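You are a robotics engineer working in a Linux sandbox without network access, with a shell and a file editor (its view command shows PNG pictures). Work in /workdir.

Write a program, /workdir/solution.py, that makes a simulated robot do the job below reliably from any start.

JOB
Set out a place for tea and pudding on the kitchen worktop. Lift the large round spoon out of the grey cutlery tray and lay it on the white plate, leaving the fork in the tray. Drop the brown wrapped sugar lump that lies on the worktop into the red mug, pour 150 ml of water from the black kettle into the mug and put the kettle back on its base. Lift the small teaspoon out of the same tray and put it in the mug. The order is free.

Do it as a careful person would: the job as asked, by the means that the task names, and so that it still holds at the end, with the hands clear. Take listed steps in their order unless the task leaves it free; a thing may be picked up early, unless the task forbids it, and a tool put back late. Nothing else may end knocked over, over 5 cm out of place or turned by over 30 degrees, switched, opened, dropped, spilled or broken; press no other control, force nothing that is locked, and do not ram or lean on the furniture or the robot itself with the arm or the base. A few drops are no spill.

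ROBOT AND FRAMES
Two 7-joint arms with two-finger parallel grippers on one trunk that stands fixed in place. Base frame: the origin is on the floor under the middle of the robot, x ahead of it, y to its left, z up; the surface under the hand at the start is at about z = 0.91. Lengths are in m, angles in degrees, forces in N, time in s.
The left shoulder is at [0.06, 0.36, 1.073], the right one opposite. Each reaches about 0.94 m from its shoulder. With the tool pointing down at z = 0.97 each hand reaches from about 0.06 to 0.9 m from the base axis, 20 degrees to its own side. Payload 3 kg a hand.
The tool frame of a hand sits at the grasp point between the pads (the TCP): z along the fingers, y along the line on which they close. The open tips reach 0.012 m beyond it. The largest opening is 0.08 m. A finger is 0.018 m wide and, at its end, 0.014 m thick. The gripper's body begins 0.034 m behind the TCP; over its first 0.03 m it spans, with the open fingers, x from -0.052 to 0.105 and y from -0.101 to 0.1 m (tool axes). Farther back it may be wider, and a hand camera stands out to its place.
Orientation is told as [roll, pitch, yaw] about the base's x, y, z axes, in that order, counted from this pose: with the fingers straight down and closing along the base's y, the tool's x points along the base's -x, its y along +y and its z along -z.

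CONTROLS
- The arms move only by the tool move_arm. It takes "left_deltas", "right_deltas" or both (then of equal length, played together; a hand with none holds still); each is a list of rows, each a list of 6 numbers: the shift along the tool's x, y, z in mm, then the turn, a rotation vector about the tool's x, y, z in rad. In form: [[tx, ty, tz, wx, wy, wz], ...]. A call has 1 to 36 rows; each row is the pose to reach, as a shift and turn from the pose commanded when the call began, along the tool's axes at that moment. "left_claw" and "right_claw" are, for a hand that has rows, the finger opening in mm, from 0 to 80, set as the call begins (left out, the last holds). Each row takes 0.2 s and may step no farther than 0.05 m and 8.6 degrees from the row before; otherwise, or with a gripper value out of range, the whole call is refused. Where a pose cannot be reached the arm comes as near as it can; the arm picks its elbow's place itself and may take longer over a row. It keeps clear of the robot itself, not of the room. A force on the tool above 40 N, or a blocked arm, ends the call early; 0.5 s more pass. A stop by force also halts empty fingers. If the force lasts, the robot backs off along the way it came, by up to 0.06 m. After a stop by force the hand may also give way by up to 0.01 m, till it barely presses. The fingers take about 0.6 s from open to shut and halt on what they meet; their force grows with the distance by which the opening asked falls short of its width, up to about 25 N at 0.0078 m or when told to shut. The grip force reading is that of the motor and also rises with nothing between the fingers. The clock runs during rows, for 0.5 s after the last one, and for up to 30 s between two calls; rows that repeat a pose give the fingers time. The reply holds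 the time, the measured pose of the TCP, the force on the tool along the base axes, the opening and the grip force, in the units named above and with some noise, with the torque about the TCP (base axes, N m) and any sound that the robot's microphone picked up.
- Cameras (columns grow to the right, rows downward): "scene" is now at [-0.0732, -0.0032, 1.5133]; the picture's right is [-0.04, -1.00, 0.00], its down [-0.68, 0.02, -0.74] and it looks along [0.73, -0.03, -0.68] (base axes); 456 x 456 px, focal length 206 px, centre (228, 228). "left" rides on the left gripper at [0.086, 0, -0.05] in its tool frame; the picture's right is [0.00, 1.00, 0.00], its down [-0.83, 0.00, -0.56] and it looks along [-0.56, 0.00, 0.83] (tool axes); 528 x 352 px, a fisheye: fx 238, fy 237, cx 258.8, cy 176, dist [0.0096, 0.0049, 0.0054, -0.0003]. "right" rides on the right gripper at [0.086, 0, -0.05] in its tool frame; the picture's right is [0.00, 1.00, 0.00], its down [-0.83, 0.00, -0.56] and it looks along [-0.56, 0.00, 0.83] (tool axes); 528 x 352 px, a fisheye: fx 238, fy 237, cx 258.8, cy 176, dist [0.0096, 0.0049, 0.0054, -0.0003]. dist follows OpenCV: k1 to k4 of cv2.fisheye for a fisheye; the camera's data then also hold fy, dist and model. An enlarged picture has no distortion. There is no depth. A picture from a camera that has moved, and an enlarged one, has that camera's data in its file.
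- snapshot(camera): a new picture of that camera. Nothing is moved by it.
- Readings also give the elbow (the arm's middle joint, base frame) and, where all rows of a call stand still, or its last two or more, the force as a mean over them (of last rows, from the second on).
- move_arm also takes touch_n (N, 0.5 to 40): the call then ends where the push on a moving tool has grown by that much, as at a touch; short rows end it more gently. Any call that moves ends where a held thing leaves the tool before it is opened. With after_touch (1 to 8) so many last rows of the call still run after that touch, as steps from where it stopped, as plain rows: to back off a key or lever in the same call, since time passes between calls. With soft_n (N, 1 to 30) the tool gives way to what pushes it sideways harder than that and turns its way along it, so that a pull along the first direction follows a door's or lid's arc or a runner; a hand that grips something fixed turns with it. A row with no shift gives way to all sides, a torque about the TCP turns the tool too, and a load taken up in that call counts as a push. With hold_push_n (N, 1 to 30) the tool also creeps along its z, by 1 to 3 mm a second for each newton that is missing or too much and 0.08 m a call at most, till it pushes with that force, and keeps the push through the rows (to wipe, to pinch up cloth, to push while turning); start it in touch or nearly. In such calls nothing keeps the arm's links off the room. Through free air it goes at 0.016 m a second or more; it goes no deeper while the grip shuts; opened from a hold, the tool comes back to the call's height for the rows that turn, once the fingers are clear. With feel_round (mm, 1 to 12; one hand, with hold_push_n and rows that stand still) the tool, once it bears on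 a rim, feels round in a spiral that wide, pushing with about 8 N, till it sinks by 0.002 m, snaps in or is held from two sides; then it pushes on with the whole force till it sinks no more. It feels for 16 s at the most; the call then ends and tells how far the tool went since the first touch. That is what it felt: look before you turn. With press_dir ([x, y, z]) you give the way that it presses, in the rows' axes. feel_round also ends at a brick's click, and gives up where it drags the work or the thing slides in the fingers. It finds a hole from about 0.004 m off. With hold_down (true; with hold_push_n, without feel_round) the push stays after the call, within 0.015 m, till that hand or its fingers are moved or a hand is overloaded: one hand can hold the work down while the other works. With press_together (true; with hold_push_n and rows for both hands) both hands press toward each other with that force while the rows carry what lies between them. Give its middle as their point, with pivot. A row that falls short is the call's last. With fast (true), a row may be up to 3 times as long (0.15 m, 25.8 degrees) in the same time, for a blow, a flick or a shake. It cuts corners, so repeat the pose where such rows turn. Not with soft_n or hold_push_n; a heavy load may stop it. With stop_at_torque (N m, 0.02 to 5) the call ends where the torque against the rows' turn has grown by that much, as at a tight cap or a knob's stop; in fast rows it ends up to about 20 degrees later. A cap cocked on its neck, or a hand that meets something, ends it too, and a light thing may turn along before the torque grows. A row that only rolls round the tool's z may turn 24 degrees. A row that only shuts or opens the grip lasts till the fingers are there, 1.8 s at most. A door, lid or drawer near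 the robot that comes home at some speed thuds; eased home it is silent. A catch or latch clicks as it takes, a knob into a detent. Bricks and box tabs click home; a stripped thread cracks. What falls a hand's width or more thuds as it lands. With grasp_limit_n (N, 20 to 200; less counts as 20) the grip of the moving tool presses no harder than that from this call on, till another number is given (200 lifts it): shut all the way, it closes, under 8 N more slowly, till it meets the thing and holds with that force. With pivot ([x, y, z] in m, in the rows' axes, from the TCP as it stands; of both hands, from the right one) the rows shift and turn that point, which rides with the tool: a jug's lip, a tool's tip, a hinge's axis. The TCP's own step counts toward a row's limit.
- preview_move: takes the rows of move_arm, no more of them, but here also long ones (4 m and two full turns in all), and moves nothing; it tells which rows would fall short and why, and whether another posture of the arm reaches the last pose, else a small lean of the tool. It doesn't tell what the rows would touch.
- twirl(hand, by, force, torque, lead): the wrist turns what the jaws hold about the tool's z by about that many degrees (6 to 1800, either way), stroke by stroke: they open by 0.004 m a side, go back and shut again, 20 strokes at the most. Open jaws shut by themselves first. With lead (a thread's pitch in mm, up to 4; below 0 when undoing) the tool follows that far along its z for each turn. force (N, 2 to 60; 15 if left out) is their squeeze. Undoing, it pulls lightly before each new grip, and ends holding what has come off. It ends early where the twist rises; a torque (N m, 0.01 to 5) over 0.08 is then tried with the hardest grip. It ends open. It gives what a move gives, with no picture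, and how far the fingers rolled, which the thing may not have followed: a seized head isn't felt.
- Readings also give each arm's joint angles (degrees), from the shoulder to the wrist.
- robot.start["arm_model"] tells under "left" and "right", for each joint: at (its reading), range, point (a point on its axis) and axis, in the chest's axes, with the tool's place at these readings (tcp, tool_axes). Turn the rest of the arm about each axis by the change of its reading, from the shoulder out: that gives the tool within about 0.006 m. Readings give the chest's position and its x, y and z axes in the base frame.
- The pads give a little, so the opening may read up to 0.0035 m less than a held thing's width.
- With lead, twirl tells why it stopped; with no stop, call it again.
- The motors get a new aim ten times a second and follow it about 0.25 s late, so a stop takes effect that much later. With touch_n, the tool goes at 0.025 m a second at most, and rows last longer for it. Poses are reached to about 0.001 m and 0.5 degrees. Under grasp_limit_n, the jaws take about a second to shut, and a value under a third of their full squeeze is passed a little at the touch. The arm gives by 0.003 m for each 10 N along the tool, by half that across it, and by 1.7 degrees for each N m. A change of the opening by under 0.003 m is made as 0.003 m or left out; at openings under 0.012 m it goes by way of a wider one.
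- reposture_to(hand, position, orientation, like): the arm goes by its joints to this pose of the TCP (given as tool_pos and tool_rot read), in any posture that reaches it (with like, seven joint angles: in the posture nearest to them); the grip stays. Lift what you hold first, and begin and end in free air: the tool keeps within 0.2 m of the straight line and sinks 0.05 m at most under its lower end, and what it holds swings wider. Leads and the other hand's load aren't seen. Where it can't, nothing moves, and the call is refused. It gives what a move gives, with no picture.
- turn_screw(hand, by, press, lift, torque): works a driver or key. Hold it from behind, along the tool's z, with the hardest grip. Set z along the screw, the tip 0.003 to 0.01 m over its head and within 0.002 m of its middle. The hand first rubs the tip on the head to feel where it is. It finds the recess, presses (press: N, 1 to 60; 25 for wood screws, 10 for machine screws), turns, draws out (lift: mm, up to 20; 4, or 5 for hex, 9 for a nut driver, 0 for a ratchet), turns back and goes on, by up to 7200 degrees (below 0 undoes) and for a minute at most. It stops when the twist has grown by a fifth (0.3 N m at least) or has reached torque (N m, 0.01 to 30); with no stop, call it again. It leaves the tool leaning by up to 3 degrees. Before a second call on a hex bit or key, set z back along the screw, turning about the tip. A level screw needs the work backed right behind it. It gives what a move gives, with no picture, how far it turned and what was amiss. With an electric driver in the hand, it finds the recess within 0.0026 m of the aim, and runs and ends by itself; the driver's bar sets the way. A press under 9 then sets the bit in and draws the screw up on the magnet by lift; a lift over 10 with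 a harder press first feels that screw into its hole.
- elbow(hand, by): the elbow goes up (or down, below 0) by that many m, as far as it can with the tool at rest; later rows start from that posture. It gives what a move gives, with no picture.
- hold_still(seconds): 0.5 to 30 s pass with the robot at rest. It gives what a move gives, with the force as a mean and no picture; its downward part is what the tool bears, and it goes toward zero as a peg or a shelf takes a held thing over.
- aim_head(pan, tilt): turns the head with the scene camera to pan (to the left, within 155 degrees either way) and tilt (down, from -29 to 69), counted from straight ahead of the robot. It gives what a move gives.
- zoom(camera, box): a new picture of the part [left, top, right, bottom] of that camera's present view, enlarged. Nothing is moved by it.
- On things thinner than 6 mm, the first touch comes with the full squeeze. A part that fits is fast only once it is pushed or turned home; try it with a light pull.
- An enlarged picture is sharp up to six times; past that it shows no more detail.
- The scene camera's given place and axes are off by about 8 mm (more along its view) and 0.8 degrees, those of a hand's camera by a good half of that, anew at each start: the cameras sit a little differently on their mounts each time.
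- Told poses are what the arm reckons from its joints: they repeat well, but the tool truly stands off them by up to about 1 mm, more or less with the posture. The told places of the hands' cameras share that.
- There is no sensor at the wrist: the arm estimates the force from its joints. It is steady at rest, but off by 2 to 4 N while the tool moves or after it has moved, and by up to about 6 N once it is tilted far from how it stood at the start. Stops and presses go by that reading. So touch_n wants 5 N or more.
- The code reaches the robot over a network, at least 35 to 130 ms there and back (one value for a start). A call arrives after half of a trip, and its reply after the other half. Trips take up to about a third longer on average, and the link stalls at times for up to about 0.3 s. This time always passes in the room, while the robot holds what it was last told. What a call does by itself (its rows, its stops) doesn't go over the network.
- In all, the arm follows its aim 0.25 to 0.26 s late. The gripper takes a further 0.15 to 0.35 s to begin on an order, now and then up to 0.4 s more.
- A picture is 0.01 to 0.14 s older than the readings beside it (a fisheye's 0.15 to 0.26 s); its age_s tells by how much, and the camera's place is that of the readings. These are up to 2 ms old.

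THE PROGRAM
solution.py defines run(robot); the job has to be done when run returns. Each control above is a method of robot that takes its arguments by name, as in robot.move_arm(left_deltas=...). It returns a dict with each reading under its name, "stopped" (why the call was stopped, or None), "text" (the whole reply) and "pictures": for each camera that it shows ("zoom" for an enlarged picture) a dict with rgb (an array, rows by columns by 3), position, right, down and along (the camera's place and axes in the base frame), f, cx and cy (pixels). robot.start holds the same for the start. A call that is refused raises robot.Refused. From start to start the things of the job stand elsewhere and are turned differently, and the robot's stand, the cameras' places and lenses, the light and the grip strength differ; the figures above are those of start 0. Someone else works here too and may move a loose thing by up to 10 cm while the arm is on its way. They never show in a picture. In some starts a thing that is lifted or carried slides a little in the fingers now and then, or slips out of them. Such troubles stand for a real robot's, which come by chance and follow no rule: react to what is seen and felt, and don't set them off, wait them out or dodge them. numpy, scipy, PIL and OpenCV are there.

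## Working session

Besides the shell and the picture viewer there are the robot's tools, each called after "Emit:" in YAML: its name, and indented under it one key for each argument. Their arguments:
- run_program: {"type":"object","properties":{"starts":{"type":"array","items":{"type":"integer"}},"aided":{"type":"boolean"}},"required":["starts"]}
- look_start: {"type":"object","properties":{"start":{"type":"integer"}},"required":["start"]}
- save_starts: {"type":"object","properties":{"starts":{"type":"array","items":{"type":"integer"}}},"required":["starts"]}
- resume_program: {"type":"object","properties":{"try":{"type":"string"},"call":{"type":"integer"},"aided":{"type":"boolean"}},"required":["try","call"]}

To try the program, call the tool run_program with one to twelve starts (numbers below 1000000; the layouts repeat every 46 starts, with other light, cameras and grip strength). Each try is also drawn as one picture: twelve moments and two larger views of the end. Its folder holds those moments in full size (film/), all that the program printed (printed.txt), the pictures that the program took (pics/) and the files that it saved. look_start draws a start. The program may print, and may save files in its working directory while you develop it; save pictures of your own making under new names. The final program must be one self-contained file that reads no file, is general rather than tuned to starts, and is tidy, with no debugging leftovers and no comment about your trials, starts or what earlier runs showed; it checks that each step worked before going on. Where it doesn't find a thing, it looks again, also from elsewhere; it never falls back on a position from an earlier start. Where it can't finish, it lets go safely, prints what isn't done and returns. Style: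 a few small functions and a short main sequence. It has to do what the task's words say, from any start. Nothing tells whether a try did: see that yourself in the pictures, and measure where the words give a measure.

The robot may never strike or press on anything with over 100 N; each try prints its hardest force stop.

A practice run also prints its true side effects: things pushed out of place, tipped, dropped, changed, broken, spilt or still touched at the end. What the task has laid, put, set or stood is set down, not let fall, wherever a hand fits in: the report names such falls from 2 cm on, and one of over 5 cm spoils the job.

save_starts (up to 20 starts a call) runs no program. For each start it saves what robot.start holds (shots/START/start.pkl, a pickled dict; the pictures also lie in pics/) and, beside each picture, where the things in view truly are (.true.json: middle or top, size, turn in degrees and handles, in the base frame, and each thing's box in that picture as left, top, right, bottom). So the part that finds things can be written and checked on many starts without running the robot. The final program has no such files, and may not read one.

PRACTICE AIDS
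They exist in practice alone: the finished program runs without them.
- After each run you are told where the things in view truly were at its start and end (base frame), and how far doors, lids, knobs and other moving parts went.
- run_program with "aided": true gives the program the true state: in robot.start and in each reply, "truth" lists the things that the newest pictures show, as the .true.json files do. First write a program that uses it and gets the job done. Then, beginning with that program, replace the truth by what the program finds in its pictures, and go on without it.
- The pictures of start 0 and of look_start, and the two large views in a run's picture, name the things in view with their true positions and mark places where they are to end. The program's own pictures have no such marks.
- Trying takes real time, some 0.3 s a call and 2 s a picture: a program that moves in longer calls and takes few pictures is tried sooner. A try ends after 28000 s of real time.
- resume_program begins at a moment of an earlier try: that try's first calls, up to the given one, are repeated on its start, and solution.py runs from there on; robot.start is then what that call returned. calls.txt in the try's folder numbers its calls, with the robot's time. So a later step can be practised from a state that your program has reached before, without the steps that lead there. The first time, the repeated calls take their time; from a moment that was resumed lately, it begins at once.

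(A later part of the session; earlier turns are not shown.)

```bash
cd /workdir; cat src/a_motion.py
```

```text
from collections import namedtuple

import cv2
import numpy as np
from numpy.linalg import inv
from scipy import ndimage
from scipy.interpolate import PchipInterpolator
from scipy.spatial.transform import Rotation

RNG = np.random.default_rng(0)
TOP = 0.91                                       # height of the worktop

# Obstacles as boxes (x from, to, y from, to, z from, to, rounding of the upright edges) in the frame of what is named first.
# The room's origin lies under the worktop's back right corner, with x into the wall and y to the left.
BULK = {'room worktop': [(-0.61, 1, -2, 3, 0, TOP, 0)],
        'room walls': [(0, 1, -2, 3, 0, 3, 0), (-3, 1, 1.43, 3, 0, 3, 0)],
        'room cabinet': [(-0.595, 1, -2, 0, 0, 3, 0), (-0.635, 0, -2, -0.035, 0, 3, 0)],
        'room cupboards': [(-0.355, 1, -2, 3, 1.375, 3, 0), (-0.39, 0, 0.47, 0.5, 1.385, 1.62, 0), (-0.39, 0, 0.9, 1.05, 1.385, 1.62, 0)],
        'room tap': [(-0.3, 1, 0.95, 3, 0, 1.25, 0)],
        'head': [(-0.1, -0.1, 0, 0, 0, 1.65, 0.12)],
        'mug': [(0, 0, 0, 0, -1, 0.092, 0.04), (0.04, 0.072, 0, 0, -1, 0.08, 0.007)],
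        'plate': [(0, 0, 0, 0, -1, 0.024, 0.095)],
        'sugar': [(-0.017, 0.017, -0.011, 0.011, -1, 0.022, 0)],
        'tray': [(-0.113, 0.113, y, y, -1, 0.03, 0.002) for y in (-0.106, 0, 0.106)]
        + [(x, x, -0.106, 0.106, -1, 0.03, 0.002) for x in (-0.113, 0.113)],
        'base': [(0, 0, 0, 0, -1, 0, 0.087)],
        'kettle': [(0, 0, 0, 0, -1, 0.15, 0.075), (0, 0, 0, 0, -1, 0.215, 0.058), (-0.01, -0.01, 0, 0, -1, 0.238, 0.013),
                   (0.054, 0.054, -0.093, -0.093, -1, 0.03, 0.02)],
        'kettle handle': [(0.05, 0.12, 0, 0, -1, 0.205, 0.012)]}

# The gripper as balls (x, y, z, radius) in the tool frame: palm, body, side box, camera, its arm, flange.
GRIPPER = ([(0, y, -0.056, 0.023) for y in np.linspace(-0.08, 0.08, 7)]
           + [(0, y, -0.085, 0.029) for y in np.linspace(-0.075, 0.075, 5)]
           + [(-0.036, 0, -0.055, 0.024), (0.092, 0, -0.063, 0.022), (0.055, 0, -0.078, 0.012), (0, 0, -0.13, 0.048)])


# Poses of the tool, one array of candidates for each stop, and the loads (points in the tool frame) taken on at some stops.
Path = namedtuple('Path', 'poses cost loads', defaults=(0, {}))


class Failed(Exception):
    """A step did not work."""


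def search(score, low, high, count=200, rounds=20, first=1000):
    """Evolves values between low and high toward the highest score. Gives the best values and their score."""
    values = RNG.uniform(low, high, (first, len(low)))
    best, scores = values[:0], []
    for _ in range(rounds):
        scores = np.concatenate([scores, score(values)])
        order = np.argsort(-scores)[:count // 5]
        best, scores = np.vstack([best, values])[order], scores[order]
        a, b, c = best[RNG.integers(len(best), size=(3, count))]
        values = np.clip(a + RNG.uniform(0.05, 0.8, (count, 1)) * (b - c), low, high)
    return best[0], scores[0]


# ---------------------------------------------------------------- poses (4 x 4 matrices, or arrays of them)

def frame(rotation, position):
    shape = np.broadcast_shapes(np.shape(rotation)[:-2], np.shape(position)[:-1])
    pose = np.zeros(shape + (4, 4))
    pose[..., :3, :3], pose[..., :3, 3], pose[..., 3, 3] = rotation, position, 1
    return pose


def shift(x=0, y=0, z=0):
    return frame(np.eye(3), np.stack(np.broadcast_arrays(x, y, z), -1))


def turn(axis, degrees):
    angles = np.reshape(degrees, (-1, 1)).astype(float)
    return frame(Rotation.from_euler(axis, angles, degrees=True).as_matrix().reshape(np.shape(degrees) + (3, 3)), np.zeros(3))


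def tool(heading, lean=0, spin=0):
    """The fingers lean from straight down toward a heading; with spin 0 the camera trails, with 180 it leads."""
    return turn('z', heading) @ turn('y', 180 - np.asarray(lean)) @ turn('z', spin)


def place(pose, points):
    return np.asarray(points) @ np.swapaxes(pose[..., :3, :3], -1, -2) + pose[..., None, :3, 3]


def spot(pose):
    return pose[..., :3, 3]


def heading_of(pose):
    return np.degrees(np.arctan2(pose[..., 1, 0], pose[..., 0, 0]))


def wrap(degrees):
    return (degrees + 180) % 360 - 180


def rotvec(a, b):
    """The turn from pose a to pose b, about the base's axes."""
    change = b[..., :3, :3] @ np.swapaxes(a[..., :3, :3], -1, -2)
    return Rotation.from_matrix(change.reshape(-1, 3, 3)).as_rotvec().reshape(change.shape[:-1])


def blend(a, b, share):
    part = rotvec(a, b) * share
    change = Rotation.from_rotvec(part.reshape(-1, 3)).as_matrix().reshape(part.shape + (3,))
    return frame(change @ a[..., :3, :3], spot(a) + (spot(b) - spot(a)) * share)


def between(a, b, steps):
    return [blend(a, b, (i + 1) / steps) for i in range(steps)]


# ---------------------------------------------------------------- free space

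def beyond(a, b):
    """Signed distance from a corner, from the distances beyond its two faces."""
    return np.sqrt(np.maximum(a, 0) ** 2 + np.maximum(b, 0) ** 2) + np.minimum(np.maximum(a, b), 0)


def distance(poses, points, but=()):
    """From points to the nearest of the obstacles whose poses are known."""
    gaps, columns = [], np.float32(points.reshape(-1, 3).T)
    for name, boxes in BULK.items():
        pose = poses.get(name.split()[0])
        if pose is not None and not name.startswith(tuple(but)):
            x, y, z = np.float32(pose[:3, :3].T) @ (columns - np.float32(pose[:3, 3:]))
            for x0, x1, y0, y1, z0, z1, rounding in boxes:
                aside = beyond(np.maximum(x0 - x, x - x1), np.maximum(y0 - y, y - y1))
                gaps.append(beyond(aside - rounding, np.maximum(z0 - z, z - z1)))
    return np.min(gaps, 0).reshape(points.shape[:-1])


def least_gap(a, b, reach):
    """Between two sets of balls whose radii add up to reach."""
    a, b = np.float32(a), np.float32(b)
    squares = np.einsum('...i,...i', a, a)[..., None] + np.einsum('...i,...i', b, b)[..., None, :] - 2 * a @ np.swapaxes(b, -1, -2)
    return (np.sqrt(np.abs(squares)) - np.float32(reach)).reshape(*a.shape[:-2], -1).min(-1)


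def fingers(opening):
    """Points of the fingers at an opening (mm), a little short of their tips so that these may touch what a thing lies on."""
    half = opening / 2000
    return np.array([(x, side * (half + y), z) for side in (-1, 1) for x, y, z in (
        (-0.005, 0.012, 0.002), (0.005, 0.012, 0.002), (0, 0.024, -0.026))])


# ---------------------------------------------------------------- an arm

class Arm:
    """One arm: its kinematics, a model of its bulk, and moves that are checked against the free space."""

    def __init__(self, robot, hand, poses, readings):
        self.robot, self.hand, self.poses, self.readings = robot, hand, poses, readings
        self.other, self.rest, self.parked = None, self.q, True
        self.load = fingers(80)                  # points of the fingers and of what they hold, in the tool frame
        self.trail = []                          # the poses passed since the fingers shut
        model, chest = robot.start['arm_model'][hand], np.array(robot.start['chest position'])
        self.at = np.array(model['at'])
        self.low, self.high = np.array(model['range']).T
        self.low[1] = -62                        # farther back, the elbow comes too near the trunk
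        self.points = p = np.array(model['point']) + chest
        self.axes = np.array(model['axis']) / np.linalg.norm(model['axis'], axis=1)[:, None]
        self.skew = np.cross(np.eye(3), self.axes[:, None])
        self.tcp = frame(Rotation.from_matrix(np.transpose(model['tool_axes'])).as_matrix(), model['tcp'] + chest)
        side = 1 if hand == 'right' else -1
        ahead, across, down = self.axes[4] * side, self.axes[5] * side, self.tcp[:3, 2]
        offset = p[6] - p[5] - down * ((p[6] - p[5]) @ down)
        balls = [(0, p[1] - (0, 0, z), 0.085) for z in (0, 0.12, 0.24)]
        balls += [(2, p[1] + (p[2] - p[1]) * t, 0.06) for t in (0.35, 0.6, 0.8)]
        balls += [(3, p[3] + self.axes[3] * t, 0.058) for t in (-0.055, 0, 0.055)]
        balls += [(4, p[4] - ahead * t + across * u, r) for t, u, r in (
            (0.33, 0, 0.057), (0.27, 0, 0.057), (0.21, 0, 0.057), (0.15, 0.055, 0.05), (0.08, 0.08, 0.046), (0, 0.075, 0.057))]
        balls += [(5, p[4] + offset * t - down * u, 0.054) for t, u in ((0, 0), (0.5, 0.01), (1, 0.03), (1, -0.025))]
        balls += [(6, place(self.tcp, [ball[:3]])[0], ball[3]) for ball in GRIPPER + [(0, -0.06 * side, -0.125, 0.032)]]
        self.link, self.centres, self.radii = (np.array(column) for column in zip(*balls))

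    def read(self, name):
        return np.array(self.readings[f'{self.hand}_{name}'])

    @property
    def q(self):
        return self.read('joint angles')

    @property
    def pose(self):
        rotation = Rotation.from_euler('xyz', self.read('tool_rot'), degrees=True).as_matrix()
        return frame(rotation, self.read('tool_pos')) @ tool(0)

    # kinematics, for any array of postures

    def links(self, q):
        angle = np.radians(q - self.at)[..., None, None]
        rotation = np.eye(3) + np.sin(angle) * self.skew + (1 - np.cos(angle)) * (self.skew @ self.skew)
        links = frame(rotation, self.points - (rotation @ self.points[..., None])[..., 0])
        for i in range(1, 7):
            links[..., i, :, :] = links[..., i - 1, :, :] @ links[..., i, :, :]
        return links

    def forward(self, q):
        return self.links(q)[..., 6, :, :] @ self.tcp

    def balls(self, q):
        links = self.links(q)
        return np.concatenate([place(links[..., i, :, :], self.centres[self.link == i]) for i in range(7)], -2)

    def solve(self, pose, q, rounds):
        """Damped least-motion steps toward the pose, as the arm itself takes them. Gives the posture and its miss."""
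        for _ in range(rounds):
            links = self.links(q)
            now = links[..., 6, :, :] @ self.tcp
            axes = (links[..., :3, :3] @ self.axes[..., None])[..., 0]
            points = (links[..., :3, :3] @ self.points[..., None])[..., 0] + spot(links)
            miss = np.concatenate([spot(pose) - spot(now), 0.3 * rotvec(now, pose)], -1)
            jacobian = np.concatenate([np.cross(axes, spot(now)[..., None, :] - points), 0.3 * axes], -1)
            square = np.swapaxes(jacobian, -1, -2) @ jacobian + 4e-4 * np.eye(6)
            step = np.degrees(jacobian @ np.linalg.solve(square, miss[..., None]))[..., 0]
            q = np.clip(q + step / np.maximum(1, np.abs(step).max(-1, keepdims=True) / 20), self.low, self.high)
        return q, np.linalg.norm(miss, axis=-1)

    def clearance(self, q, load, but=()):
        """The least gaps of the arm (to the room, the things, the parked other arm and its own upper part) and of its load."""
        balls = self.balls(q)
        moving, far, near = np.sum(self.link < 2), np.sum(self.link < 6), np.sum(self.link < 4)
        room = (distance(self.poses, balls[..., moving:, :], but) - self.radii[moving:]).min(-1)
        other = least_gap(balls, self.other.balls(self.other.rest), self.radii[:, None] + self.other.radii)
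        own = least_gap(balls[..., far:, :], balls[..., :near, :], self.radii[far:, None] + self.radii[:near])
        return np.minimum(room, np.minimum(other, own) - 0.02), distance(self.poses, place(self.forward(q), load), but).min(-1)

    def rate(self, path, q, but=()):
        """Plays candidate paths through. The merit grows with clearance and joint slack, and is below 0 where they fail."""
        ease, fault, travel, load = [], 0, 0, self.load
        for i, pose in enumerate(path.poses):
            last, (q, miss), load = q, self.solve(pose, q, 4), path.loads.get(i, load)
            slack = np.minimum(q - self.low, self.high - q - (0, 0, 0, 3, 0, 0, 0)).min(-1) / 1000
            margins = np.stack([*self.clearance(q, load, but), slack], -1)
            ease.append(np.minimum(margins, (0.04, 0.02, 0.02)))
            fault = np.maximum.reduce(np.broadcast_arrays(fault, 0.004 - margins.min(-1), miss - 0.002))
            travel = travel + np.linalg.norm(q - last, axis=-1)
        merit = 1 + 5 * (np.min(ease, 0) + np.mean(ease, 0) / 2).sum(-1) - path.cost - travel * 1e-4
        return np.where(fault > 0, -fault, merit)

    def plan(self, path, bounds=(), onward=False, but=(), effort=1):
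        """Searches a family of paths, begun in any elbow-up posture or onward from the present one.
        Gives the merit, the path's values and its first posture."""
        postures = [self.q] * 2 if onward else [(-60, -40, -110, 30, -155, -20, -200), (130, 70, 110, 160, 155, 120, 110)]
        low, high = np.hstack([np.reshape(bounds, (-1, 2)).T, postures])

        def score(values):
            candidates = path(*values.T[:-7])
            q = values[:, -7:]
            if not onward:
                q[:] = self.solve(candidates.poses[0], q, 16)[0]
            return self.rate(candidates, q, but) - np.linalg.norm(q - self.q, axis=1) * 2.5e-4

        best, merit = search(score, low, high, 100, int(7 * effort), int(400 * effort))
        return merit, best[:-7], best[-7:]

    # moves

    def note(self, reply):
        self.readings.update(reply)
        return reply['stopped']

    def move(self, *poses, step=0.03, swing=6, claw=None, rest=0, **options):
        """Straight moves through the poses, in rows no longer than step (m) and swing (degrees). Tells of a stop."""
        rows = [self.pose]
        for pose in poses:
            size = max(np.linalg.norm(spot(pose) - spot(rows[-1])) / step, np.degrees(np.linalg.norm(rotvec(rows[-1], pose))) / swing)
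            rows += between(rows[-1], pose, max(1, int(np.ceil(size))))
        rows = rows[1:] + rows[-1:] * rest
        if claw is not None:
            options[f'{self.hand}_claw'] = float(claw)
        for part in np.array_split(rows, -(-len(rows) // 36)):
            self.trail.append(self.pose)
            local = inv(self.pose) @ part
            options[f'{self.hand}_deltas'] = np.hstack([1000 * spot(local), rotvec(np.eye(4), local)]).tolist()
            stopped = self.note(self.robot.move_arm(**options))
            if stopped:
                return stopped

    def go(self, *poses, **options):
        stopped = self.move(*poses, **options)
        if stopped:
            raise Failed(stopped)

    def touch(self, pose):
        """Feels its way to a pose, and eases off where it meets something. Tells whether it did."""
        stopped = self.move(pose, step=0.0015, swing=1, touch_n=6)
        if stopped:
            self.go(shift(z=0.0008) @ self.pose)
        return bool(stopped)

    def grip(self, opening):
        """Sets the fingers (mm) and gives the width that they reach (m)."""
        self.note(self.robot.move_arm(**{f'{self.hand}_deltas': [[0] * 6] * 3, f'{self.hand}_claw': float(opening)}))
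        self.load, self.trail = fingers(opening), []
        return self.read('width')

    def route(self, goal, straight):
        """Postures that lead to the goal with room to spare: straight, or by way of up to three others."""
        start, share = self.q, np.sin(np.linspace(0, np.pi / 2, 16))[1:, None] ** 2
        ends = np.array([start, goal])
        gaps = np.minimum(*self.clearance(ends, self.load))

        def score(vias):
            stops = np.hstack([np.tile(start, (len(vias), 1)), vias, np.tile(goal, (len(vias), 1))]).reshape(len(vias), -1, 7)
            legs = np.diff(stops, axis=1)
            q = (stops[:, :-1, None] + legs[:, :, None] * share).reshape(len(vias), -1, 7)
            wanted = np.minimum(0.04, (gaps - 0.003 + np.linalg.norm(q[..., None, :] - ends, axis=-1) * 8e-4).min(-1))
            short = np.maximum(wanted - np.minimum(*self.clearance(q, self.load)) - 0.004, 0)
            return np.where(short.any(1), -short.max(1) - short.mean(1), 1 / (1 + np.linalg.norm(legs, axis=2).sum(1)))

        if straight and score(np.zeros((1, 0))) > 0:
            return [goal]
        for count, spread in ((1, 40), (1, 80), (2, 50), (2, 90), (3, 60), (3, 90)):
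            line = np.linspace(start, goal, count + 2)[1:-1]
            low, high = (np.clip(line + side * spread, self.low + 8, self.high - 8).ravel() for side in (-1, 1))
            vias, merit = search(score, low, high, 50, 12, 150)
            if merit > 0:
                return [*vias.reshape(-1, 7), goal]
        raise Failed(f'the {self.hand} arm finds no free way')

    def travel(self, goal):
        """Goes to a posture by the joints, in legs short enough for the arm to keep to the planned line."""
        self.other.park()
        self.parked = False
        for attempt in range(5):
            try:
                for stop in self.route(goal, attempt == 0):
                    for q in np.linspace(self.q, stop, 2 + int(np.abs(stop - self.q).max() // 70))[1:]:
                        pose = self.forward(q) @ tool(0)
                        angles = Rotation.from_matrix(pose[:3, :3]).as_euler('xyz', degrees=True)
                        stopped = self.note(self.robot.reposture_to(hand=self.hand, position=spot(pose).tolist(),
                                                                    orientation=angles.tolist(), like=q.tolist()))
                        if stopped:
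                            raise Failed(stopped)
                return
            except self.robot.Refused:
                continue
        raise Failed(f'the {self.hand} arm refuses its way')

    def park(self):
        if not self.parked:
            self.travel(self.rest)
            self.parked = True

    def clear_out(self):
        """Draws back from the cupboards, and goes to rest beside the trunk, out of the other arm's way and the head's view."""
        self.go(shift(*self.poses['room'][:3, :2] @ (-0.07, 0.025)) @ self.pose, step=0.02)
        side = 1 if self.hand == 'left' else -1
        _, _, rest = self.plan(lambda x, y, z, heading: Path([shift(x, side * y, z) @ tool(heading)], (x - y + 0.5) / 4),
                               [(0.25, 0.4), (0.25, 0.55), (1.2, 1.3), (-40, 40)])
        self.travel(rest)
        self.rest, self.parked = rest, True
```

```bash
cd /workdir; cat src/b_vision.py src/c_kitchen.py
```

```text
# ---------------------------------------------------------------- shapes: points with outward normals

def joined(*shapes):
    return tuple(np.concatenate(parts) for parts in zip(*shapes))


def moved(pose, shape):
    return place(pose, shape[0]), shape[1] @ pose[:3, :3].T


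def edge(a, b, normal, count=8):
    share = (np.arange(count)[:, None] + 0.5) / count
    return np.array(a) + np.subtract(b, a) * share, np.tile(np.array(normal, float), (count, 1))


def ring(radius, z, side=1):
    normals = turn('z', np.arange(0, 360, 8))[:, :3, 0]
    return normals * radius + (0, 0, z), normals * side


def oblong(x, y, z):
    sides = joined(edge((x, -y, z), (x, y, z), (1, 0, 0)), edge((-x, y, z), (x, y, z), (0, 1, 0)))
    return joined(sides, moved(turn('z', 180), sides))


def curve(knots, spacing=2.5):
    """A smooth line through (x, z) knots given in mm, with its outside on the right."""
    way = np.cumsum(np.linalg.norm(np.diff(knots, axis=0, prepend=knots[:1]), axis=1))
    line, steps = PchipInterpolator(way, knots), np.arange(0, way[-1], spacing)
    (x, z), (dx, dz) = line(steps).T / 1000, line(steps, 1).T
    return np.stack([x, 0 * x, z], -1), np.stack([dz, 0 * x, -dx], -1) / np.hypot(dx, dz)[:, None]


def lathe(x, profile):
    outline = curve(profile)
    return joined(*[moved(shift(x / 1000) @ pose, outline) for pose in turn('z', np.arange(0, 360, 4))])


def tube(radius, knots):
    line, across = curve(knots)
    normals = [np.cos(angle) * across + (0, np.sin(angle), 0) for angle in np.radians(np.arange(0, 360, 4))]
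    return joined(*[(line + radius / 1000 * normal, normal) for normal in normals])


def spoon_outline(end, neck, tip, width):
    """A spoon that lies along x, from the places (m) of its handle's end, its neck and its tip and its bowl's half width."""
    around = turn('z', np.arange(-150, 151, 12))[:, :3, 0]
    radii = np.array([(tip - neck) / 2, width, 1])
    normals = around / radii
    bowl = around * radii + ((tip + neck) / 2, 0, 0), normals / np.linalg.norm(normals, axis=1)[:, None]
    sides = [edge((end, side * 0.0056, 0), (neck, side * 0.0037, 0), (0, side, 0), 10) for side in (-1, 1)]
    return moved(shift(z=0.004), joined(bowl, *sides, edge((end, -0.004, 0), (end, 0.004, 0), (-1, 0, 0), 6)))


# How a thing looks: the feature that is higher inside its outline than outside, the shape, whether that is a
# solid's surface or a fixed outline, how far (m) to both sides it is read, and the least score that counts as seen.
Model = namedtuple('Model', 'feature shape solid depth least')
MODELS = {
    'pads': Model('dark', joined(*[edge((0.009, side * 0.048, -0.0052), end, normal) for side in (-1, 1) for end, normal in (
        ((0.009, side * 0.048, 0.011), (0, side, 0)), ((-0.009, side * 0.048, -0.0052), (0, 0, -1)))]), False, 0.002, 0.6),
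    'room': Model('dark', joined(edge((0, 0.01, TOP), (0, 0.75, TOP), (1, 0, 0), 40),
                                 edge((-0.58, 0, TOP), (-0.02, 0, TOP), (0, -1, 0), 40),
                                 edge((-0.61, 0.01, TOP - 0.03), (-0.61, 0.9, TOP - 0.03), (-1, 0, -1), 20)), False, 0.008, 0.2),
    'tray': Model('light', oblong(0.115, 0.1075, 0.03), False, 0.008, 0.3),
    'plate': Model('light', ring(0.094, 0.021), False, 0.006, 0.45),
    'mug body': Model('red', lathe(0, [(30, 0), (39, 4), (39, 50), (39, 90)]), True, 0.012, 0.3),
    'mug': Model('red', joined(ring(0.0355, 0.09, -1), ring(0.039, 0.09), *[
        edge((0.047, side * 0.006, 0.07), (0.075, side * 0.006, 0.06), (0, side, 0)) for side in (-1, 1)]), False, 0.003, 0.3),
    'sugar': Model('brown', oblong(0.017, 0.011, 0.009), False, 0.005, 0.3),
    'spoon': Model('colour', spoon_outline(-0.094, 0.035, 0.096, 0.0185), False, 0.003, 0.4),
    'teaspoon': Model('colour', spoon_outline(-0.0635, 0.025, 0.067, 0.0125), False, 0.003, 0.4),
    'kettle': Model('dark', joined(
        lathe(0, [(74, 20), (71.7, 75), (67, 136), (58, 166), (51, 189), (40.5, 206), (33, 213), (17.5, 216.5), (0, 218)]),
        lathe(-10.5, [(5.2, 218), (5, 224), (10.8, 227), (12, 231.5), (8, 236.2), (0, 236.6)]),
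        lathe(-41.5, [(22, 150), (22.3, 186), (10.5, 204)]),
        tube(10.6, [(52, 193), (80, 193.5), (98.3, 187), (109, 173), (111.7, 156), (116.7, 90), (114.3, 66.5), (102, 52), (80, 40.5)])),
        True, 0.003, 0.3),
}


# ---------------------------------------------------------------- pictures

class Picture:
    """A picture with its camera, and the colour features that tell the things apart."""

    def __init__(self, data, correction=np.eye(4)):
        axes = Rotation.from_matrix(np.transpose([data['right'], data['down'], data['along']])).as_matrix()
        self.camera = frame(axes, data['position']) @ correction
        self.focus, self.centre = np.array([data['f'], data.get('fy', data['f'])]), np.array([data['cx'], data['cy']])
        self.dist = data['dist'] if data.get('model') == 'fisheye' else None
        self.rgb = cv2.GaussianBlur(np.float32(data['rgb']), (0, 0), 0.7)
        r, g, b = np.moveaxis(self.rgb + 12, -1, 0)
        brown = np.minimum.reduce([r - 1.2 * b, 2 * (r - 1.1 * g), 2 * (g - 0.5 * r)])
        self.features = {'light': 2 * np.log(g), 'dark': -3 * np.log(g), 'green': np.clip((g - b - 15) / 25, 0, 3) * np.clip(8 * (g - r) / g, 0, 1),
                         'red': np.clip(6 * (r - 1.4 * g) / r, 0, 2), 'brown': np.clip(10 * brown / r, 0, 2),
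                         'colour': np.stack([3 * np.log(g), 12 * np.log(r / b), 12 * np.log(g / b)], -1)}

    def project(self, points):
        local = (points - spot(self.camera)) @ self.camera[:3, :3]
        aside = np.linalg.norm(local[..., :2], axis=-1, keepdims=True) + 1e-9
        angle = np.arctan2(aside, local[..., 2:])
        radius = np.tan(np.minimum(angle, 1.5)) if self.dist is None else angle * np.polyval([*self.dist[::-1], 1], angle ** 2)
        return self.centre + self.focus * local[..., :2] / aside * radius

    def sample(self, image, points):
        """The image's values at a table of points of the room; NaN out of view."""
        return cv2.remap(image, np.float32(self.project(points)), None, cv2.INTER_LINEAR, borderValue=(np.nan,) * 4)

    def outline(self, model, pose):
        """A model's outline; for a solid, the points at which the camera's rays graze it."""
        points, normals = model.shape
        if not model.solid:
            return points, normals
        rays = points - spot(inv(pose) @ self.camera)
        grazing = np.flatnonzero(np.abs((rays * normals).sum(1)) < 0.03 * np.linalg.norm(rays, axis=1))
        grazing = grazing[::len(grazing) // 200 + 1]
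        return points[grazing], normals[grazing]

    def contrast(self, feature, outline, poses, depth):
        """For each pose of an outline, how clearly (up to 1) the feature drops across it."""
        points, normals = outline
        offsets = np.array([1, 0.4, 0.15])[:, None, None] * depth * normals
        inner, outer = (self.sample(self.features[feature], place(poses, (points + side * offsets).reshape(-1, 3))) for side in (-1, 1))
        step = inner - outer if inner.ndim == 2 else np.linalg.norm(inner - outer, axis=-1)
        return np.nan_to_num(step / (0.7 + np.abs(step))).mean(1)


def varied(values):
    """Poses from rows of a shift along x, y, z (m) and turns about z, y, x (degrees)."""
    return frame(Rotation.from_euler('ZYX', values[:, 3:], degrees=True).as_matrix(), values[:, :3])


def fit(pictures, name, pose, reach, about=np.eye(4), depth=None, first=600):
    """The pose within reach (as for varied, about a point of the model) at which a model matches best, and its score."""
    model, reach = MODELS[name], np.pad(np.array(reach, float), (0, 6 - len(reach)))
    outlines = [picture.outline(model, pose) for picture in pictures]

    def score(values):
        poses = pose @ about @ varied(values) @ inv(about)
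        return np.mean([picture.contrast(model.feature, outline, poses, depth or model.depth)
                        for picture, outline in zip(pictures, outlines)], 0)

    values, merit = search(score, -reach, reach, 150, 22, first)
    return pose @ about @ varied(values[None])[0] @ inv(about), merit


def fit_turned(pictures, name, pose, reach, depth):
    """As fit, for a solid that may be turned any way about its upright."""
    return max((fit(pictures, name, pose @ turn('z', angle), (reach, reach, 0, 15), depth=depth, first=200)
                for angle in range(0, 360, 30)), key=lambda found: found[1])


def scan(picture, name, pose, reach, step):
    """Tries a flat outline at every step within reach (x, y) of a pose and at every turn, on a view from above.
    Gives the pose whose outline runs best along the picture's edges, and a score that is 1 at best."""
    model = MODELS[name]
    points, normals = model.shape
    margin = int(np.linalg.norm(points[:, :2], axis=1).max() / step) + 2
    nx, ny = (int(side / step) for side in reach)
    x, y = np.mgrid[-nx - margin:nx + margin + 1, -ny - margin:ny + margin + 1] * step
    plan = picture.sample(picture.features[model.feature], place(pose, np.stack([x, y, 0 * x + np.median(points[:, 2])], -1)))
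    slope = sum(unit * ndimage.gaussian_filter(np.atleast_3d(plan), (1, 1, 0), order) for unit, order in ((1, (1, 0, 0)), (1j, (0, 1, 0))))
    power = plan.ndim - 1                        # the slopes of a colour are squared, since their sign tells nothing
    field = np.nan_to_num((-slope) ** power).sum(-1)
    field = np.complex64(field / (np.abs(field) + 0.1 ** power))
    found = []
    for angle in np.linspace(0, 360, 4 * margin, endpoint=False):
        spots, across = moved(turn('z', angle), model.shape)
        cells, weights = np.int32(np.round(spots[:, :2] / step)) + margin, np.complex64((across @ (1, -1j, 0)) ** power)
        scores = sum(field[i:i + 2 * nx + 1, j:j + 2 * ny + 1] * weight for (i, j), weight in zip(cells, weights)).real / len(cells)
        i, j = np.unravel_index(scores.argmax(), scores.shape)
        found.append((scores[i, j], (i - nx) * step, (j - ny) * step, angle))
    merit, x, y, angle = max(found)
    return pose @ shift(x, y) @ turn('z', angle), merit


def correction(data, name, pose, reach):
    """How a camera truly sits on its mount, from where it shows a model whose pose is known."""
    picture = Picture(data)
    seen, _ = fit([picture], name, pose, reach, about=inv(pose) @ picture.camera, first=4000)
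    return inv(picture.camera) @ pose @ inv(seen) @ picture.camera


# ---------------------------------------------------------------- the kitchen as the robot knows it

CAMERA = shift(0.086, 0, -0.05) @ turn('y', -34)         # a hand's camera in the tool frame, looking along z
SEAT = 0.926                                             # height of the kettle's underside on its base
LEVELS = {'kettle': [SEAT], 'spoon': [0.913, 0.921, 0.929], 'teaspoon': [0.913, 0.921, 0.929]}


def apart(a, b):
    return np.linalg.norm((spot(a) - spot(b))[..., :2], axis=-1)


def viewing(point, heading, lean, spin, away):
    """The tool's pose at which its camera looks at a point."""
    return shift(*point) @ tool(heading, lean, spin) @ shift(z=-away) @ inv(CAMERA)


class Kitchen:
    """Keeps the poses of the room and the things up to date from pictures, and picks the arm for a move."""

    def __init__(self, robot):
        self.robot, self.readings, self.poses = robot, dict(robot.start), {'head': np.eye(4)}
        left, right = self.arms = [Arm(robot, hand, self.poses, self.readings) for hand in ('left', 'right')]
        left.other, right.other = right, left
        first = robot.start['pictures']
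        self.corrections = {arm.hand: correction(first[arm.hand], 'pads', arm.pose, (0.012, 0.012, 0.014, 1.5)) for arm in self.arms}
        hands = [Picture(first[hand], fix) for hand, fix in self.corrections.items()]
        room, _ = fit([Picture(first['scene'])], 'room', shift(1), (0.4, 0.8, 0, 70), depth=0.066, first=20000)
        room, _ = fit(hands, 'room', room, (0.07, 0.07, 0, 4), depth=0.03)
        self.poses['room'], _ = fit(hands, 'room', room, (0.015, 0.015, 0, 1.5))
        for arm in self.arms:
            arm.clear_out()
        self.corrections['scene'] = correction(self.snapshot('scene'), 'room', self.poses['room'], (0.015, 0.015, 0.025, 2, 2, 2))

    def snapshot(self, camera):
        self.readings.update(self.robot.hold_still(seconds=0.5))
        return self.robot.snapshot(camera=camera)['pictures'][camera]

    def photo(self, camera, points=None):
        """A picture taken at rest; with points, enlarged to the part that shows them."""
        picture = Picture(self.snapshot(camera), self.corrections[camera])
        if points is None:
            return picture
        pixels, size = picture.project(points), picture.rgb.shape[1::-1]
        box = np.clip([pixels.min(0) - 8, pixels.max(0) + 8], [(0, 0), (30, 30)], [np.subtract(size, 30), size])
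        return Picture(self.robot.zoom(camera=camera, box=box.ravel().astype(int).tolist())['pictures']['zoom'], self.corrections[camera])

    def survey(self):
        """Parks the arms and finds the things roughly, with the head. A closer measure is kept as long as it agrees."""
        for arm in self.arms:
            arm.park()
        room = self.poses['room']
        picture = self.photo('scene', place(room, [(x, y, z) for x in (-0.61, 0) for y in (0, 0.85) for z in (TOP, TOP + 0.2)]))
        for name in ('plate', 'tray', 'sugar', 'mug body', 'kettle'):
            thing, middle = name.split()[0], room @ shift(-0.3, 0.45, LEVELS.get(name, [TOP])[0])
            if MODELS[name].solid:
                pose, _ = fit([picture], name, middle, (0.3, 0.45), depth=0.025, first=6000)
                pose, score = fit_turned([picture], name, pose, 0.02, 0.008)
            else:
                pose, score = scan(picture, name, middle, (0.3, 0.45), 0.003)
            if score > MODELS[name].least and (thing not in self.poses or apart(pose, self.poses[thing]) > 0.025):
                self.poses[thing] = pose

    def sees(self, picture, name, near=None, reach=0.13):
        """Measures a thing in a close picture, near a point or its last place. Tells whether it is there."""
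        x, y, _ = spot(self.poses[name]) if near is None else near
        pose, score = max((scan(picture, name, shift(x, y, z), (reach, reach), 0.0015) for z in LEVELS.get(name, [TOP])), key=lambda found: found[1])
        if score > MODELS[name].least:
            self.poses[name], _ = fit([picture], name, pose, (0.003, 0.003, 0.006 * (name in LEVELS), 5))
        return score > MODELS[name].least

    def choose(self, path, bounds, **options):
        """Plans a family of paths for both arms. Gives the better one's merit, values, first posture and arm."""
        return max(((*arm.plan(path, bounds, **options), arm) for arm in self.arms), key=lambda plan: plan[0])

    def view(self, point, headings=(-180, 180), leans=(0, 30), aways=(0.2, 0.26), wish=0):
        """Brings a hand's camera before a point, looking as nearly along the wished heading as it can. Gives its picture."""
        ahead = heading_of(self.poses['room'])

        def path(heading, lean, spin, away):
            return Path([viewing(point, ahead + heading, lean, spin, away)], lean / 500 + np.abs(heading - wish) * (wish != 0) / 200)

        merit, _, q, arm = self.choose(path, [headings, leans, (-180, 180), aways], effort=0.6)
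        if merit < 0:
            raise Failed('no hand can get a view')
        arm.travel(q)
        return self.photo(arm.hand)

    def find(self, name, hint=None):
        """Looks closely at where a thing (or the one that hints at it) was last seen, then all over the worktop."""
        known = [spot(self.poses[thing]) for thing in (name, hint) if thing in self.poses]
        sweep = place(self.poses['room'], [(x, y, TOP) for x in (-0.49, -0.3) for y in (0.14, 0.38, 0.62)])
        for point in [*known, *sweep]:
            try:
                if self.sees(self.view(point + (0, 0, 0.07 * (name == 'mug'))), name, point, 0.15):
                    return
            except Failed:
                continue
        raise Failed(f'the {name} is nowhere to be seen')
```

```bash
cd /workdir; cat src/d_job.py src/e_kettle.py src/f_main.py
```

```text
# ---------------------------------------------------------------- taking and bringing

RIM = 0.092                                              # height of the mug
BOW = [(-0.12, 0.12), (-0.12, 0.12), (0, 0.06)]          # how far a carry may stray from the straight line


def hop(start, goal, rise, bow):
    """Poses that rise straight from the start and lead on to the goal along a bowed line."""
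    return [shift(*np.multiply(bow, np.sin(np.pi * share))) @ blend(shift(z=rise) @ start, goal, share) for share in np.linspace(0, 1, 8)]


def on_tips(lean):
    """The tool's pose over a point that its fingertips just touch."""
    return shift(z=0.0114 * np.cos(np.radians(lean)) + 0.009 * np.abs(np.sin(np.radians(lean)))) @ tool(0, lean)


# How to handle a thing. grasp(*values) gives the tool's pose in the thing's frame and a cost; delivery(start, grasp, *values)
# gives the way to a stop with a view of the target, and the rest of the way. Each has the bounds of its values.
Handling = namedtuple('Handling', 'name target opening widths hull grasp grasp_bounds delivery delivery_bounds')


def carrying(how, start, grasp, values):
    way, rest = how.delivery(start, grasp, *values)
    hull = place(inv(grasp), how.hull)
    loads = {0: np.concatenate([hull, np.broadcast_to(fingers(0), hull.shape[:-2] + (6, 3))], -2), len(way): fingers(0)}
    return Path(way + rest, 0, loads)


def stays(kitchen, picture, name):
    """Measures a thing anew, and tells whether it is about where it was."""
    before = kitchen.poses[name]
    if not kitchen.sees(picture, name):
        raise Failed(f'the {name} is gone')
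    return apart(before, kitchen.poses[name]) < 0.012


def take(kitchen, how):
    """Grips a thing in a way that lets the same arm deliver it. Gives that arm and the tool's pose in the thing's frame."""
    def path(*values):
        grasp, cost = how.grasp(*values[:len(how.grasp_bounds)])
        start = kitchen.poses[how.name] @ grasp
        onward = carrying(how, start, grasp, values[len(how.grasp_bounds):])
        loads = {0: fingers(how.opening), **{stop + 3: load for stop, load in onward.loads.items()}}
        return Path([start @ shift(z=-0.1), start @ shift(z=-0.04), start] + onward.poses, cost, loads)

    for _ in range(4):
        merit, values, q, arm = kitchen.choose(path, how.grasp_bounds + how.delivery_bounds, but=[how.name], effort=2)
        if merit < 0:
            raise Failed(f'no arm can handle the {how.name}')
        arm.travel(q)
        arm.grip(how.opening)
        there = stays(kitchen, kitchen.photo(arm.hand), how.name)
        hover, near, start = path(*values).poses[:3]
        if there and np.linalg.norm(rotvec(hover, arm.pose)) < 0.25:
            arm.go(hover, near, start @ shift(z=-0.016), step=0.015)
            arm.touch(start)
            width = arm.grip(0)
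            if not how.widths[0] < width < how.widths[1]:
                raise Failed(f'the fingers missed the {how.name}')
            return arm, inv(kitchen.poses[how.name]) @ arm.pose
    raise Failed(f'the {how.name} keeps moving')


def bring(kitchen, how, arm, grasp):
    """Carries the held thing until the target is seen where the plan expects it. Gives the rest of the way."""
    for _ in range(4):
        merit, values, _ = arm.plan(lambda *values: carrying(how, arm.pose, grasp, values), how.delivery_bounds, onward=True, but=[how.name])
        if merit < 0:
            raise Failed(f'the {how.name} has no free way')
        arm.go(*how.delivery(arm.pose, grasp, *values)[0], step=0.02)
        if how.target is None or stays(kitchen, kitchen.photo(arm.hand), how.target):
            return how.delivery(arm.pose, grasp, *values)[1]
    raise Failed(f'the {how.target} keeps moving')


def release(arm, opening, back=0.08):
    arm.grip(opening)
    arm.go(arm.pose @ shift(z=-back), step=0.012)


# ---------------------------------------------------------------- sugar and spoons

def drop_sugar(kitchen):
    def grasp(heading, lean, ahead):
        askew = (heading + 45) % 90 - 45
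        pose = turn('z', heading) @ shift(ahead, 0, 0.001) @ on_tips(lean)
        return pose, (askew / 70) ** 2 + (lean / 80) ** 2 + 12 * np.abs(ahead)

    def delivery(start, grasp, heading, lean, *bow):
        over = shift(*spot(kitchen.poses['mug'])) @ shift(z=RIM + 0.022) @ tool(heading, lean)
        return hop(start, over @ shift(z=-0.06), 0.03, bow), [over]

    how = Handling('sugar', 'mug', 60, (0.008, 0.042), np.array([(0, 0, 0.008)]),
                   grasp, [(-180, 180), (-32, 32), (-0.016, 0.016)], delivery, [(-180, 180), (-30, 30)] + BOW)
    kitchen.find('mug')
    kitchen.find('sugar')
    arm, held = take(kitchen, how)
    arm.go(*bring(kitchen, how, arm, held), step=0.015)
    release(arm, 45)
    del kitchen.poses['sugar']
    kitchen.view(spot(kitchen.poses['mug']), leans=(0, 15))


def lay_spoon(kitchen):
    def grasp(lean, flip):
        return shift(0.015, 0, -0.006) @ on_tips(lean) @ turn('z', 180 * (flip > 0)) , (lean / 40) ** 2

    def delivery(start, grasp, heading, *bow):
        laid = shift(*spot(kitchen.poses['plate'])) @ turn('z', heading) @ shift(-0.02, 0, 0.016) @ turn('y', 4) @ grasp
        return hop(start, shift(z=0.04) @ laid, 0.045, bow), [shift(z=0.016) @ laid]

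    how = Handling('spoon', 'plate', 36, (0.002, 0.016), np.array([(x, 0, 0.006) for x in np.linspace(-0.094, 0.096, 9)]),
                   grasp, [(-10, 10), (-1, 1)], delivery, [(-180, 180)] + BOW)
    kitchen.find('plate')
    kitchen.find('spoon', 'tray')
    arm, held = take(kitchen, how)
    arm.go(*bring(kitchen, how, arm, held), step=0.01)
    arm.touch(shift(z=-0.02) @ arm.pose)
    release(arm, 36, 0.12)
    picture = kitchen.photo(arm.hand)
    if not (kitchen.sees(picture, 'plate') and kitchen.sees(picture, 'spoon', spot(kitchen.poses['plate']))
            and apart(kitchen.poses['spoon'], kitchen.poses['plate']) < 0.04):
        raise Failed('the spoon does not lie on the plate')


def stand_teaspoon(kitchen):
    def grasp(lean):
        return shift(-0.042, 0, -0.006) @ on_tips(lean) @ turn('z', 180), -lean / 200

    def delivery(start, grasp, heading, pitch, *bow):
        def tip_at(ahead, height, pitch):
            return shift(*spot(kitchen.poses['mug'])) @ turn('z', heading) @ shift(ahead, 0, height) @ turn('y', pitch) @ shift(-0.067) @ grasp
        return (hop(start, tip_at(-0.05, RIM + 0.025, 45), 0.045, bow),
                [tip_at(0.005, RIM + 0.02, pitch), tip_at(0.01, 0.06, pitch), tip_at(0.015, 0.022, pitch)])

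    how = Handling('teaspoon', 'mug', 28, (0.002, 0.016), np.array([(x, 0, 0.006) for x in np.linspace(-0.063, 0.067, 7)]),
                   grasp, [(0, 25)], delivery, [(-180, 180), (70, 85)] + BOW)
    kitchen.find('mug')
    kitchen.find('teaspoon', 'tray')
    arm, held = take(kitchen, how)
    arm.go(*bring(kitchen, how, arm, held), step=0.012, swing=4)
    kitchen.photo(arm.hand)
    arm.touch(shift(z=-0.012) @ arm.pose)
    release(arm, 28)
    kitchen.photo(arm.hand)
    kitchen.find('mug')


# ---------------------------------------------------------------- the mug

def move_mug(kitchen, goal):
    """Pinches the mug by its rim and carries it, just clear of the worktop, to a pose."""
    def grasp(azimuth, lean, flip):
        pose = turn('z', azimuth) @ shift(0.037, 0, RIM - 0.008) @ tool(90 * np.sign(flip), lean)
        return pose, (lean / 80) ** 2

    def delivery(start, grasp, *bow):
        return hop(start, shift(z=0.006) @ goal @ grasp, 0.006, [*bow, 0 * bow[0]]), [goal @ grasp]

    hull = np.concatenate([ring(0.03, 0.012)[0][::5], [(0.072, 0, 0.03)]])
    how = Handling('mug', None, 30, (0.001, 0.012), hull, grasp, [(45, 315), (-40, 40), (-1, 1)], delivery, BOW[:2])
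    kitchen.find('mug')
    arm, held = take(kitchen, how)
    arm.touch(shift(z=-0.002) @ bring(kitchen, how, arm, held)[0])
    release(arm, 30, 0.1)
    if not kitchen.sees(kitchen.photo(arm.hand), 'mug', spot(goal)) or apart(kitchen.poses['mug'], goal) > 0.02:
        raise Failed('the mug is not where it was put')


def handy_place(kitchen):
    """A free place for the mug near the front of the worktop, between the two arms."""
    room = kitchen.poses['room']
    x, y = np.mgrid[-0.55:-0.38:0.005, 0.1:0.4:0.005].reshape(2, -1)
    places = frame(kitchen.poses['mug'][:3, :3], spot(room @ shift(x, y, TOP)))
    free = distance(kitchen.poses, place(places, [(0, 0, 0.01), (0.04, 0, 0.01)]), ['room worktop', 'mug']).min(1)
    return places[np.argmax(5 * np.minimum(free, 0.07) - np.hypot(x + 0.5, y - 0.3))]


# ---------------------------------------------------------------- the kettle

LIP = np.array([-0.06, 0, 0.196])                # where the water leaves; the kettle's x points to its handle
HULL = np.concatenate([ring(radius, z)[0][::5] for radius, z in ((0.076, 0), (0.074, 0.075), (0.071, 0.15), (0.052, 0.208))]
                      + [[(-0.009, 0, 0.242), (0.056, -0.098, 0.022)]])
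VOLUME = 150                                     # ml


def pinch(lean, aside, dip, flip):
    """The tool's pose on the upper bend of the handle."""
    bend = shift(0.079, 0, 0.16) @ tool(180, lean) @ shift(z=-0.033)
    return bend @ turn('x', aside) @ turn('y', dip) @ turn('z', 180 * (flip > 0)) @ shift(z=-0.003)


def cage(aside, height=0.124, lean=87):
    """The tool's pose with the fingers shut round the handle's bar."""
    return shift(0.1165, 0, height) @ tool(180 - aside, lean, 180) @ shift(z=0.021)


def pouring(mug, heading, tilt, aside=0):
    """The kettle's pose with its lip over the mug, or to the side of that."""
    back, up = np.interp(tilt, [45, 70], [0.06, 0.015]), np.interp(tilt, [45, 70, 85], [0.13, 0.06, 0.035])
    return shift(*spot(mug)) @ turn('z', heading) @ shift(back, aside, RIM + up) @ turn('y', -tilt) @ shift(*-LIP)


def swing(stand, over, bow):
    """The kettle's poses from above its stand to a tilted pose; it tilts late."""
    raised = shift(z=0.05) @ stand
    start, end = (spot(pose @ shift(*LIP)) for pose in (raised, over))
    change = wrap(heading_of(over) - heading_of(stand))
    return [frame(np.eye(3), start + (end - start) * share + np.stack(bow, -1) * np.sin(np.pi * share))
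            @ turn('z', heading_of(stand) + change * share) @ turn('y', -45 * share ** 2) @ shift(*-LIP) for share in np.linspace(0, 1, 10)]


def pour_path(poses, stand, aside, heading, side, *bow):
    """The tool's whole way from the kettle's handle to a full pour."""
    hanging, tipped = cage(aside, 0.15, 91), cage(aside, 0.145, 83)
    way = [stand @ cage(aside) @ shift(z=-0.07), stand @ cage(aside)]
    way += [pose @ hanging for pose in swing(stand, pouring(poses['mug'], heading, 45), bow)]
    way += [pouring(poses['mug'], heading, tilt, 0.07 * np.sign(side) * out) @ tipped
            for tilt, out in ((57, 1), (70, 0), (80, 1), (90, 0), (103, 0), (95, 1))]
    return Path(way, 0, {0: fingers(60), 2: place(inv(hanging), HULL)})


POUR_BOUNDS = [(-37, 37), (0, 240), (-1, 1), (-0.15, 0.05), (-0.1, 0.1), (0, 0.06)]


def azimuth(poses):
    """Where the handle points, counted from the back wall round by the front."""
    return (heading_of(poses['kettle']) - heading_of(poses['room'])) % 360


def on_base(poses, azimuth):
    return shift(*spot(poses['base'])) @ turn('z', heading_of(poses['room']) + azimuth)


def find_kettle(kitchen):
    """Measures the standing kettle from two sides."""
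    pose = kitchen.poses['kettle']
    pictures = [kitchen.view(spot(pose) + (0, 0, 0.13), sorted((0, 2 * wish)), (65, 85), (0.25, 0.32), wish) for wish in (-35, 35)]
    pose, _ = fit_turned(pictures, 'kettle', frame(turn('z', heading_of(pose))[:3, :3], (*spot(pose)[:2], SEAT)), 0.04, 0.012)
    pose, _ = fit(pictures, 'kettle', pose, (0.008, 0.008, 0.008, 6), depth=0.006)
    pose, score = fit(pictures, 'kettle', pose, (0.003, 0.003, 0.004, 3))
    if score < MODELS['kettle'].least:
        raise Failed('the kettle is not seen')
    kitchen.poses['kettle'] = pose


def stroke(kitchen, by):
    """Pinches the handle and turns the kettle on its base by up to that much, centring it on the way."""
    poses = kitchen.poses

    def path(part, *values):
        goal = on_base(poses, azimuth(poses) + part)
        turning = [blend(poses['kettle'], goal, share) @ pinch(*values) for share in np.linspace(0, 1, 9)]
        return Path([turning[0] @ shift(z=-0.06), *turning, turning[-1] @ shift(z=-0.05)],
                    np.abs(by - part) / 300 + (values[1] / 150) ** 2 + (values[2] / 100) ** 2, {0: fingers(48)})

    bounds = [sorted((np.clip(by, -15, 15), np.clip(by, -110, 110))), (15, 75), (-65, 65), (-25, 25), (-1, 1)]
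    merit, values, q, arm = kitchen.choose(path, bounds, but=['kettle handle'], effort=2)
    if merit < 0:
        raise Failed('no arm can turn the kettle')
    _, start, *turning, away = path(*values).poses
    arm.travel(q)
    arm.grip(48)
    kitchen.photo(arm.hand)
    arm.go(start, step=0.008, touch_n=12)
    if not 0.015 < arm.grip(0) < 0.035:
        raise Failed('the fingers missed the handle')
    arm.go(*turning, step=0.008, swing=4)
    poses['kettle'] = on_base(poses, azimuth(poses) + values[0])
    release(arm, 48, 0.05)


def in_hand(arm, picture, grasp):
    """The tool's pose in the frame of the kettle, which slides and rocks in the fingers."""
    pose, bar = arm.pose @ inv(grasp), shift(0.1165, 0, 0.145)
    for reach, depth in (((0.005, 0.005, 0.03, 8, 8, 8), 0.012), ((0.003, 0.003, 0.008, 4, 4, 4), 0.005), ((0.002, 0.002, 0.003, 2, 2, 2), 0.002)):
        pose, score = fit([picture], 'kettle', pose, reach, bar, depth)
    return inv(pose) @ arm.pose


def lift_kettle(kitchen):
    """Turns the handle to where an arm can lift the kettle and pour, and lifts it. Gives the arm, its grasp and the plan's values."""
    poses = kitchen.poses
    merit, values, *_ = kitchen.choose(lambda turned, *values: pour_path(poses, on_base(poses, turned), *values),
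                                       [(90, 300)] + POUR_BOUNDS, but=['kettle'], effort=3)
    if merit < 0:
        raise Failed('no arm can pour')
    while abs(values[0] - azimuth(poses)) > 5:
        stroke(kitchen, values[0] - azimuth(poses))
    find_kettle(kitchen)
    merit, values, q, arm = kitchen.choose(lambda *values: pour_path(poses, poses['kettle'], *values), POUR_BOUNDS, but=['kettle'], effort=2)
    if merit < 0:
        raise Failed('no arm can lift the kettle')
    arm.travel(q)
    arm.grip(60)
    kitchen.photo(arm.hand)
    arm.go(poses['kettle'] @ cage(values[0]), step=0.008, touch_n=12)
    arm.grip(0)
    arm.go(shift(z=0.07) @ arm.pose, step=0.005)
    return arm, in_hand(arm, kitchen.photo(arm.hand), cage(values[0], 0.148, 91)), values


def water(picture, mug):
    return None


def pour(kitchen, arm, grasp, heading, side, *bow):
    """Tilts in small steps, feels the kettle grow lighter, and reads the mug's level in between. Gives the last grasp."""
    poses = kitchen.poses

    def aim(tilt, aside=0):
        arm.go(pouring(poses['mug'], heading, tilt, aside) @ grasp, step=0.01, swing=3, rest=1)

    def weight(seconds):
        arm.note(kitchen.robot.hold_still(seconds=seconds))
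        return -arm.read('mean force')[2]

    def gauge(tilt):
        aim(tilt)
        aim(tilt, 0.07 * np.sign(side))
        if not kitchen.sees(kitchen.photo(arm.hand), 'mug'):
            raise Failed('the mug is gone')
        picture = kitchen.photo(arm.hand, place(poses['mug'], ring(0.045, RIM)[0]))
        aim(tilt)
        return water(picture, fit([picture], 'mug', poses['mug'], (0.002, 0.002, 0.002))[0])

    arm.go(*[pose @ grasp for pose in swing(on_base(poses, azimuth(poses)), pouring(poses['mug'], heading, 45), bow)[1:]], step=0.02, swing=3)
    grasp = in_hand(arm, kitchen.photo(arm.hand), grasp)
    gauge(52)
    tilt, volume = 54, 0
    while volume < VOLUME - 5:
        felt = 0
        while felt < (VOLUME - volume) * 0.3:
            tilt += np.clip((VOLUME - volume - 2 * felt) / 60, 0.4, 2.5)
            if tilt > 112:
                raise Failed('the kettle is empty')
            aim(tilt)
            before = weight(0.5)
            weight(3)
            lost = (before - weight(0.5)) * 102
            felt += lost * (lost > 3)
            seen = in_hand(arm, kitchen.photo(arm.hand), grasp)
            log('tilt', tilt, 'lost', lost)
            if np.abs(place(inv(seen) @ grasp, [LIP]) - LIP).max() > 0.004 or np.degrees(np.linalg.norm(rotvec(seen, grasp))) > 2:
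                grasp = seen
                log('new grasp')
        volume += felt / 0.75
        log('GAUGE', volume, gauge(tilt - 8))
        tilt -= 1
    aim(45)
    return in_hand(arm, kitchen.photo(arm.hand), grasp)


def set_kettle_down(kitchen, arm, grasp, heading):
    poses = kitchen.poses
    over = arm.pose @ inv(grasp)

    def path(turned, *bow):
        way = swing(on_base(poses, azimuth(poses) + turned), over, bow)[::-1]
        down = shift(z=-0.075) @ way[-1] @ grasp
        return Path([pose @ grasp for pose in way] + [down, down @ shift(z=-0.07)], np.abs(turned) / 1000, {0: place(inv(grasp), HULL), 10: fingers(60)})

    merit, values, _ = arm.plan(path, [(-30, 30)] + POUR_BOUNDS[3:], onward=True, but=['kettle'])
    arm.go(*path(*values).poses[:10], step=0.02, swing=3)
    poses['kettle'] = on_base(poses, azimuth(poses) + values[0])
    for height in (0.03, 0.015):
        grasp = in_hand(arm, kitchen.photo(arm.hand), grasp)
        arm.go(shift(z=height) @ poses['kettle'] @ grasp, step=0.005, swing=2)
    kitchen.photo(arm.hand)
    arm.go(shift(z=-0.015) @ poses['kettle'] @ grasp, step=0.003)
    release(arm, 60, 0.07)


def pour_water(kitchen):
    find_kettle(kitchen)
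    kitchen.poses['base'] = kitchen.poses['kettle']
    kitchen.find('mug')
    arm, grasp, (_, heading, *values) = lift_kettle(kitchen)
    grasp = pour(kitchen, arm, grasp, heading, *values)
    set_kettle_down(kitchen, arm, grasp, heading)
    find_kettle(kitchen)


# ---------------------------------------------------------------- the job

def let_go(kitchen):
    """Puts what a hand holds back the way it came, and gets the hands clear."""
    for arm in kitchen.arms:
        if not arm.parked:
            if 0.001 < arm.read('width') < 0.04 and arm.trail:
                arm.move(*arm.trail[::-1], step=0.01, touch_n=10)
            arm.grip(np.clip(1000 * arm.read('width') + 20, 30, 80))
            arm.move(arm.pose @ shift(z=-0.05), step=0.01, touch_n=10)


def attempt(kitchen, step, *arguments):
    """Runs a step from a fresh survey, again if it fails. Tells whether it worked."""
    for _ in range(3):
        try:
            kitchen.survey()
            step(kitchen, *arguments)
            return True
        except Failed as trouble:
            print(f'{step.__name__}: {trouble}')
            let_go(kitchen)
    print(f'not done: {step.__name__}')
    return False


def run(robot):
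    kitchen = Kitchen(robot)
    attempt(kitchen, Kitchen.find, 'mug')
    home = kitchen.poses['mug']
    handy = handy_place(kitchen)
    if apart(home, handy) > 0.04:
        attempt(kitchen, move_mug, handy)
    for step in STEPS:
        attempt(kitchen, step)
    if apart(home, handy) > 0.04:
        attempt(kitchen, move_mug, home)
    for arm in kitchen.arms:
        arm.park()
```

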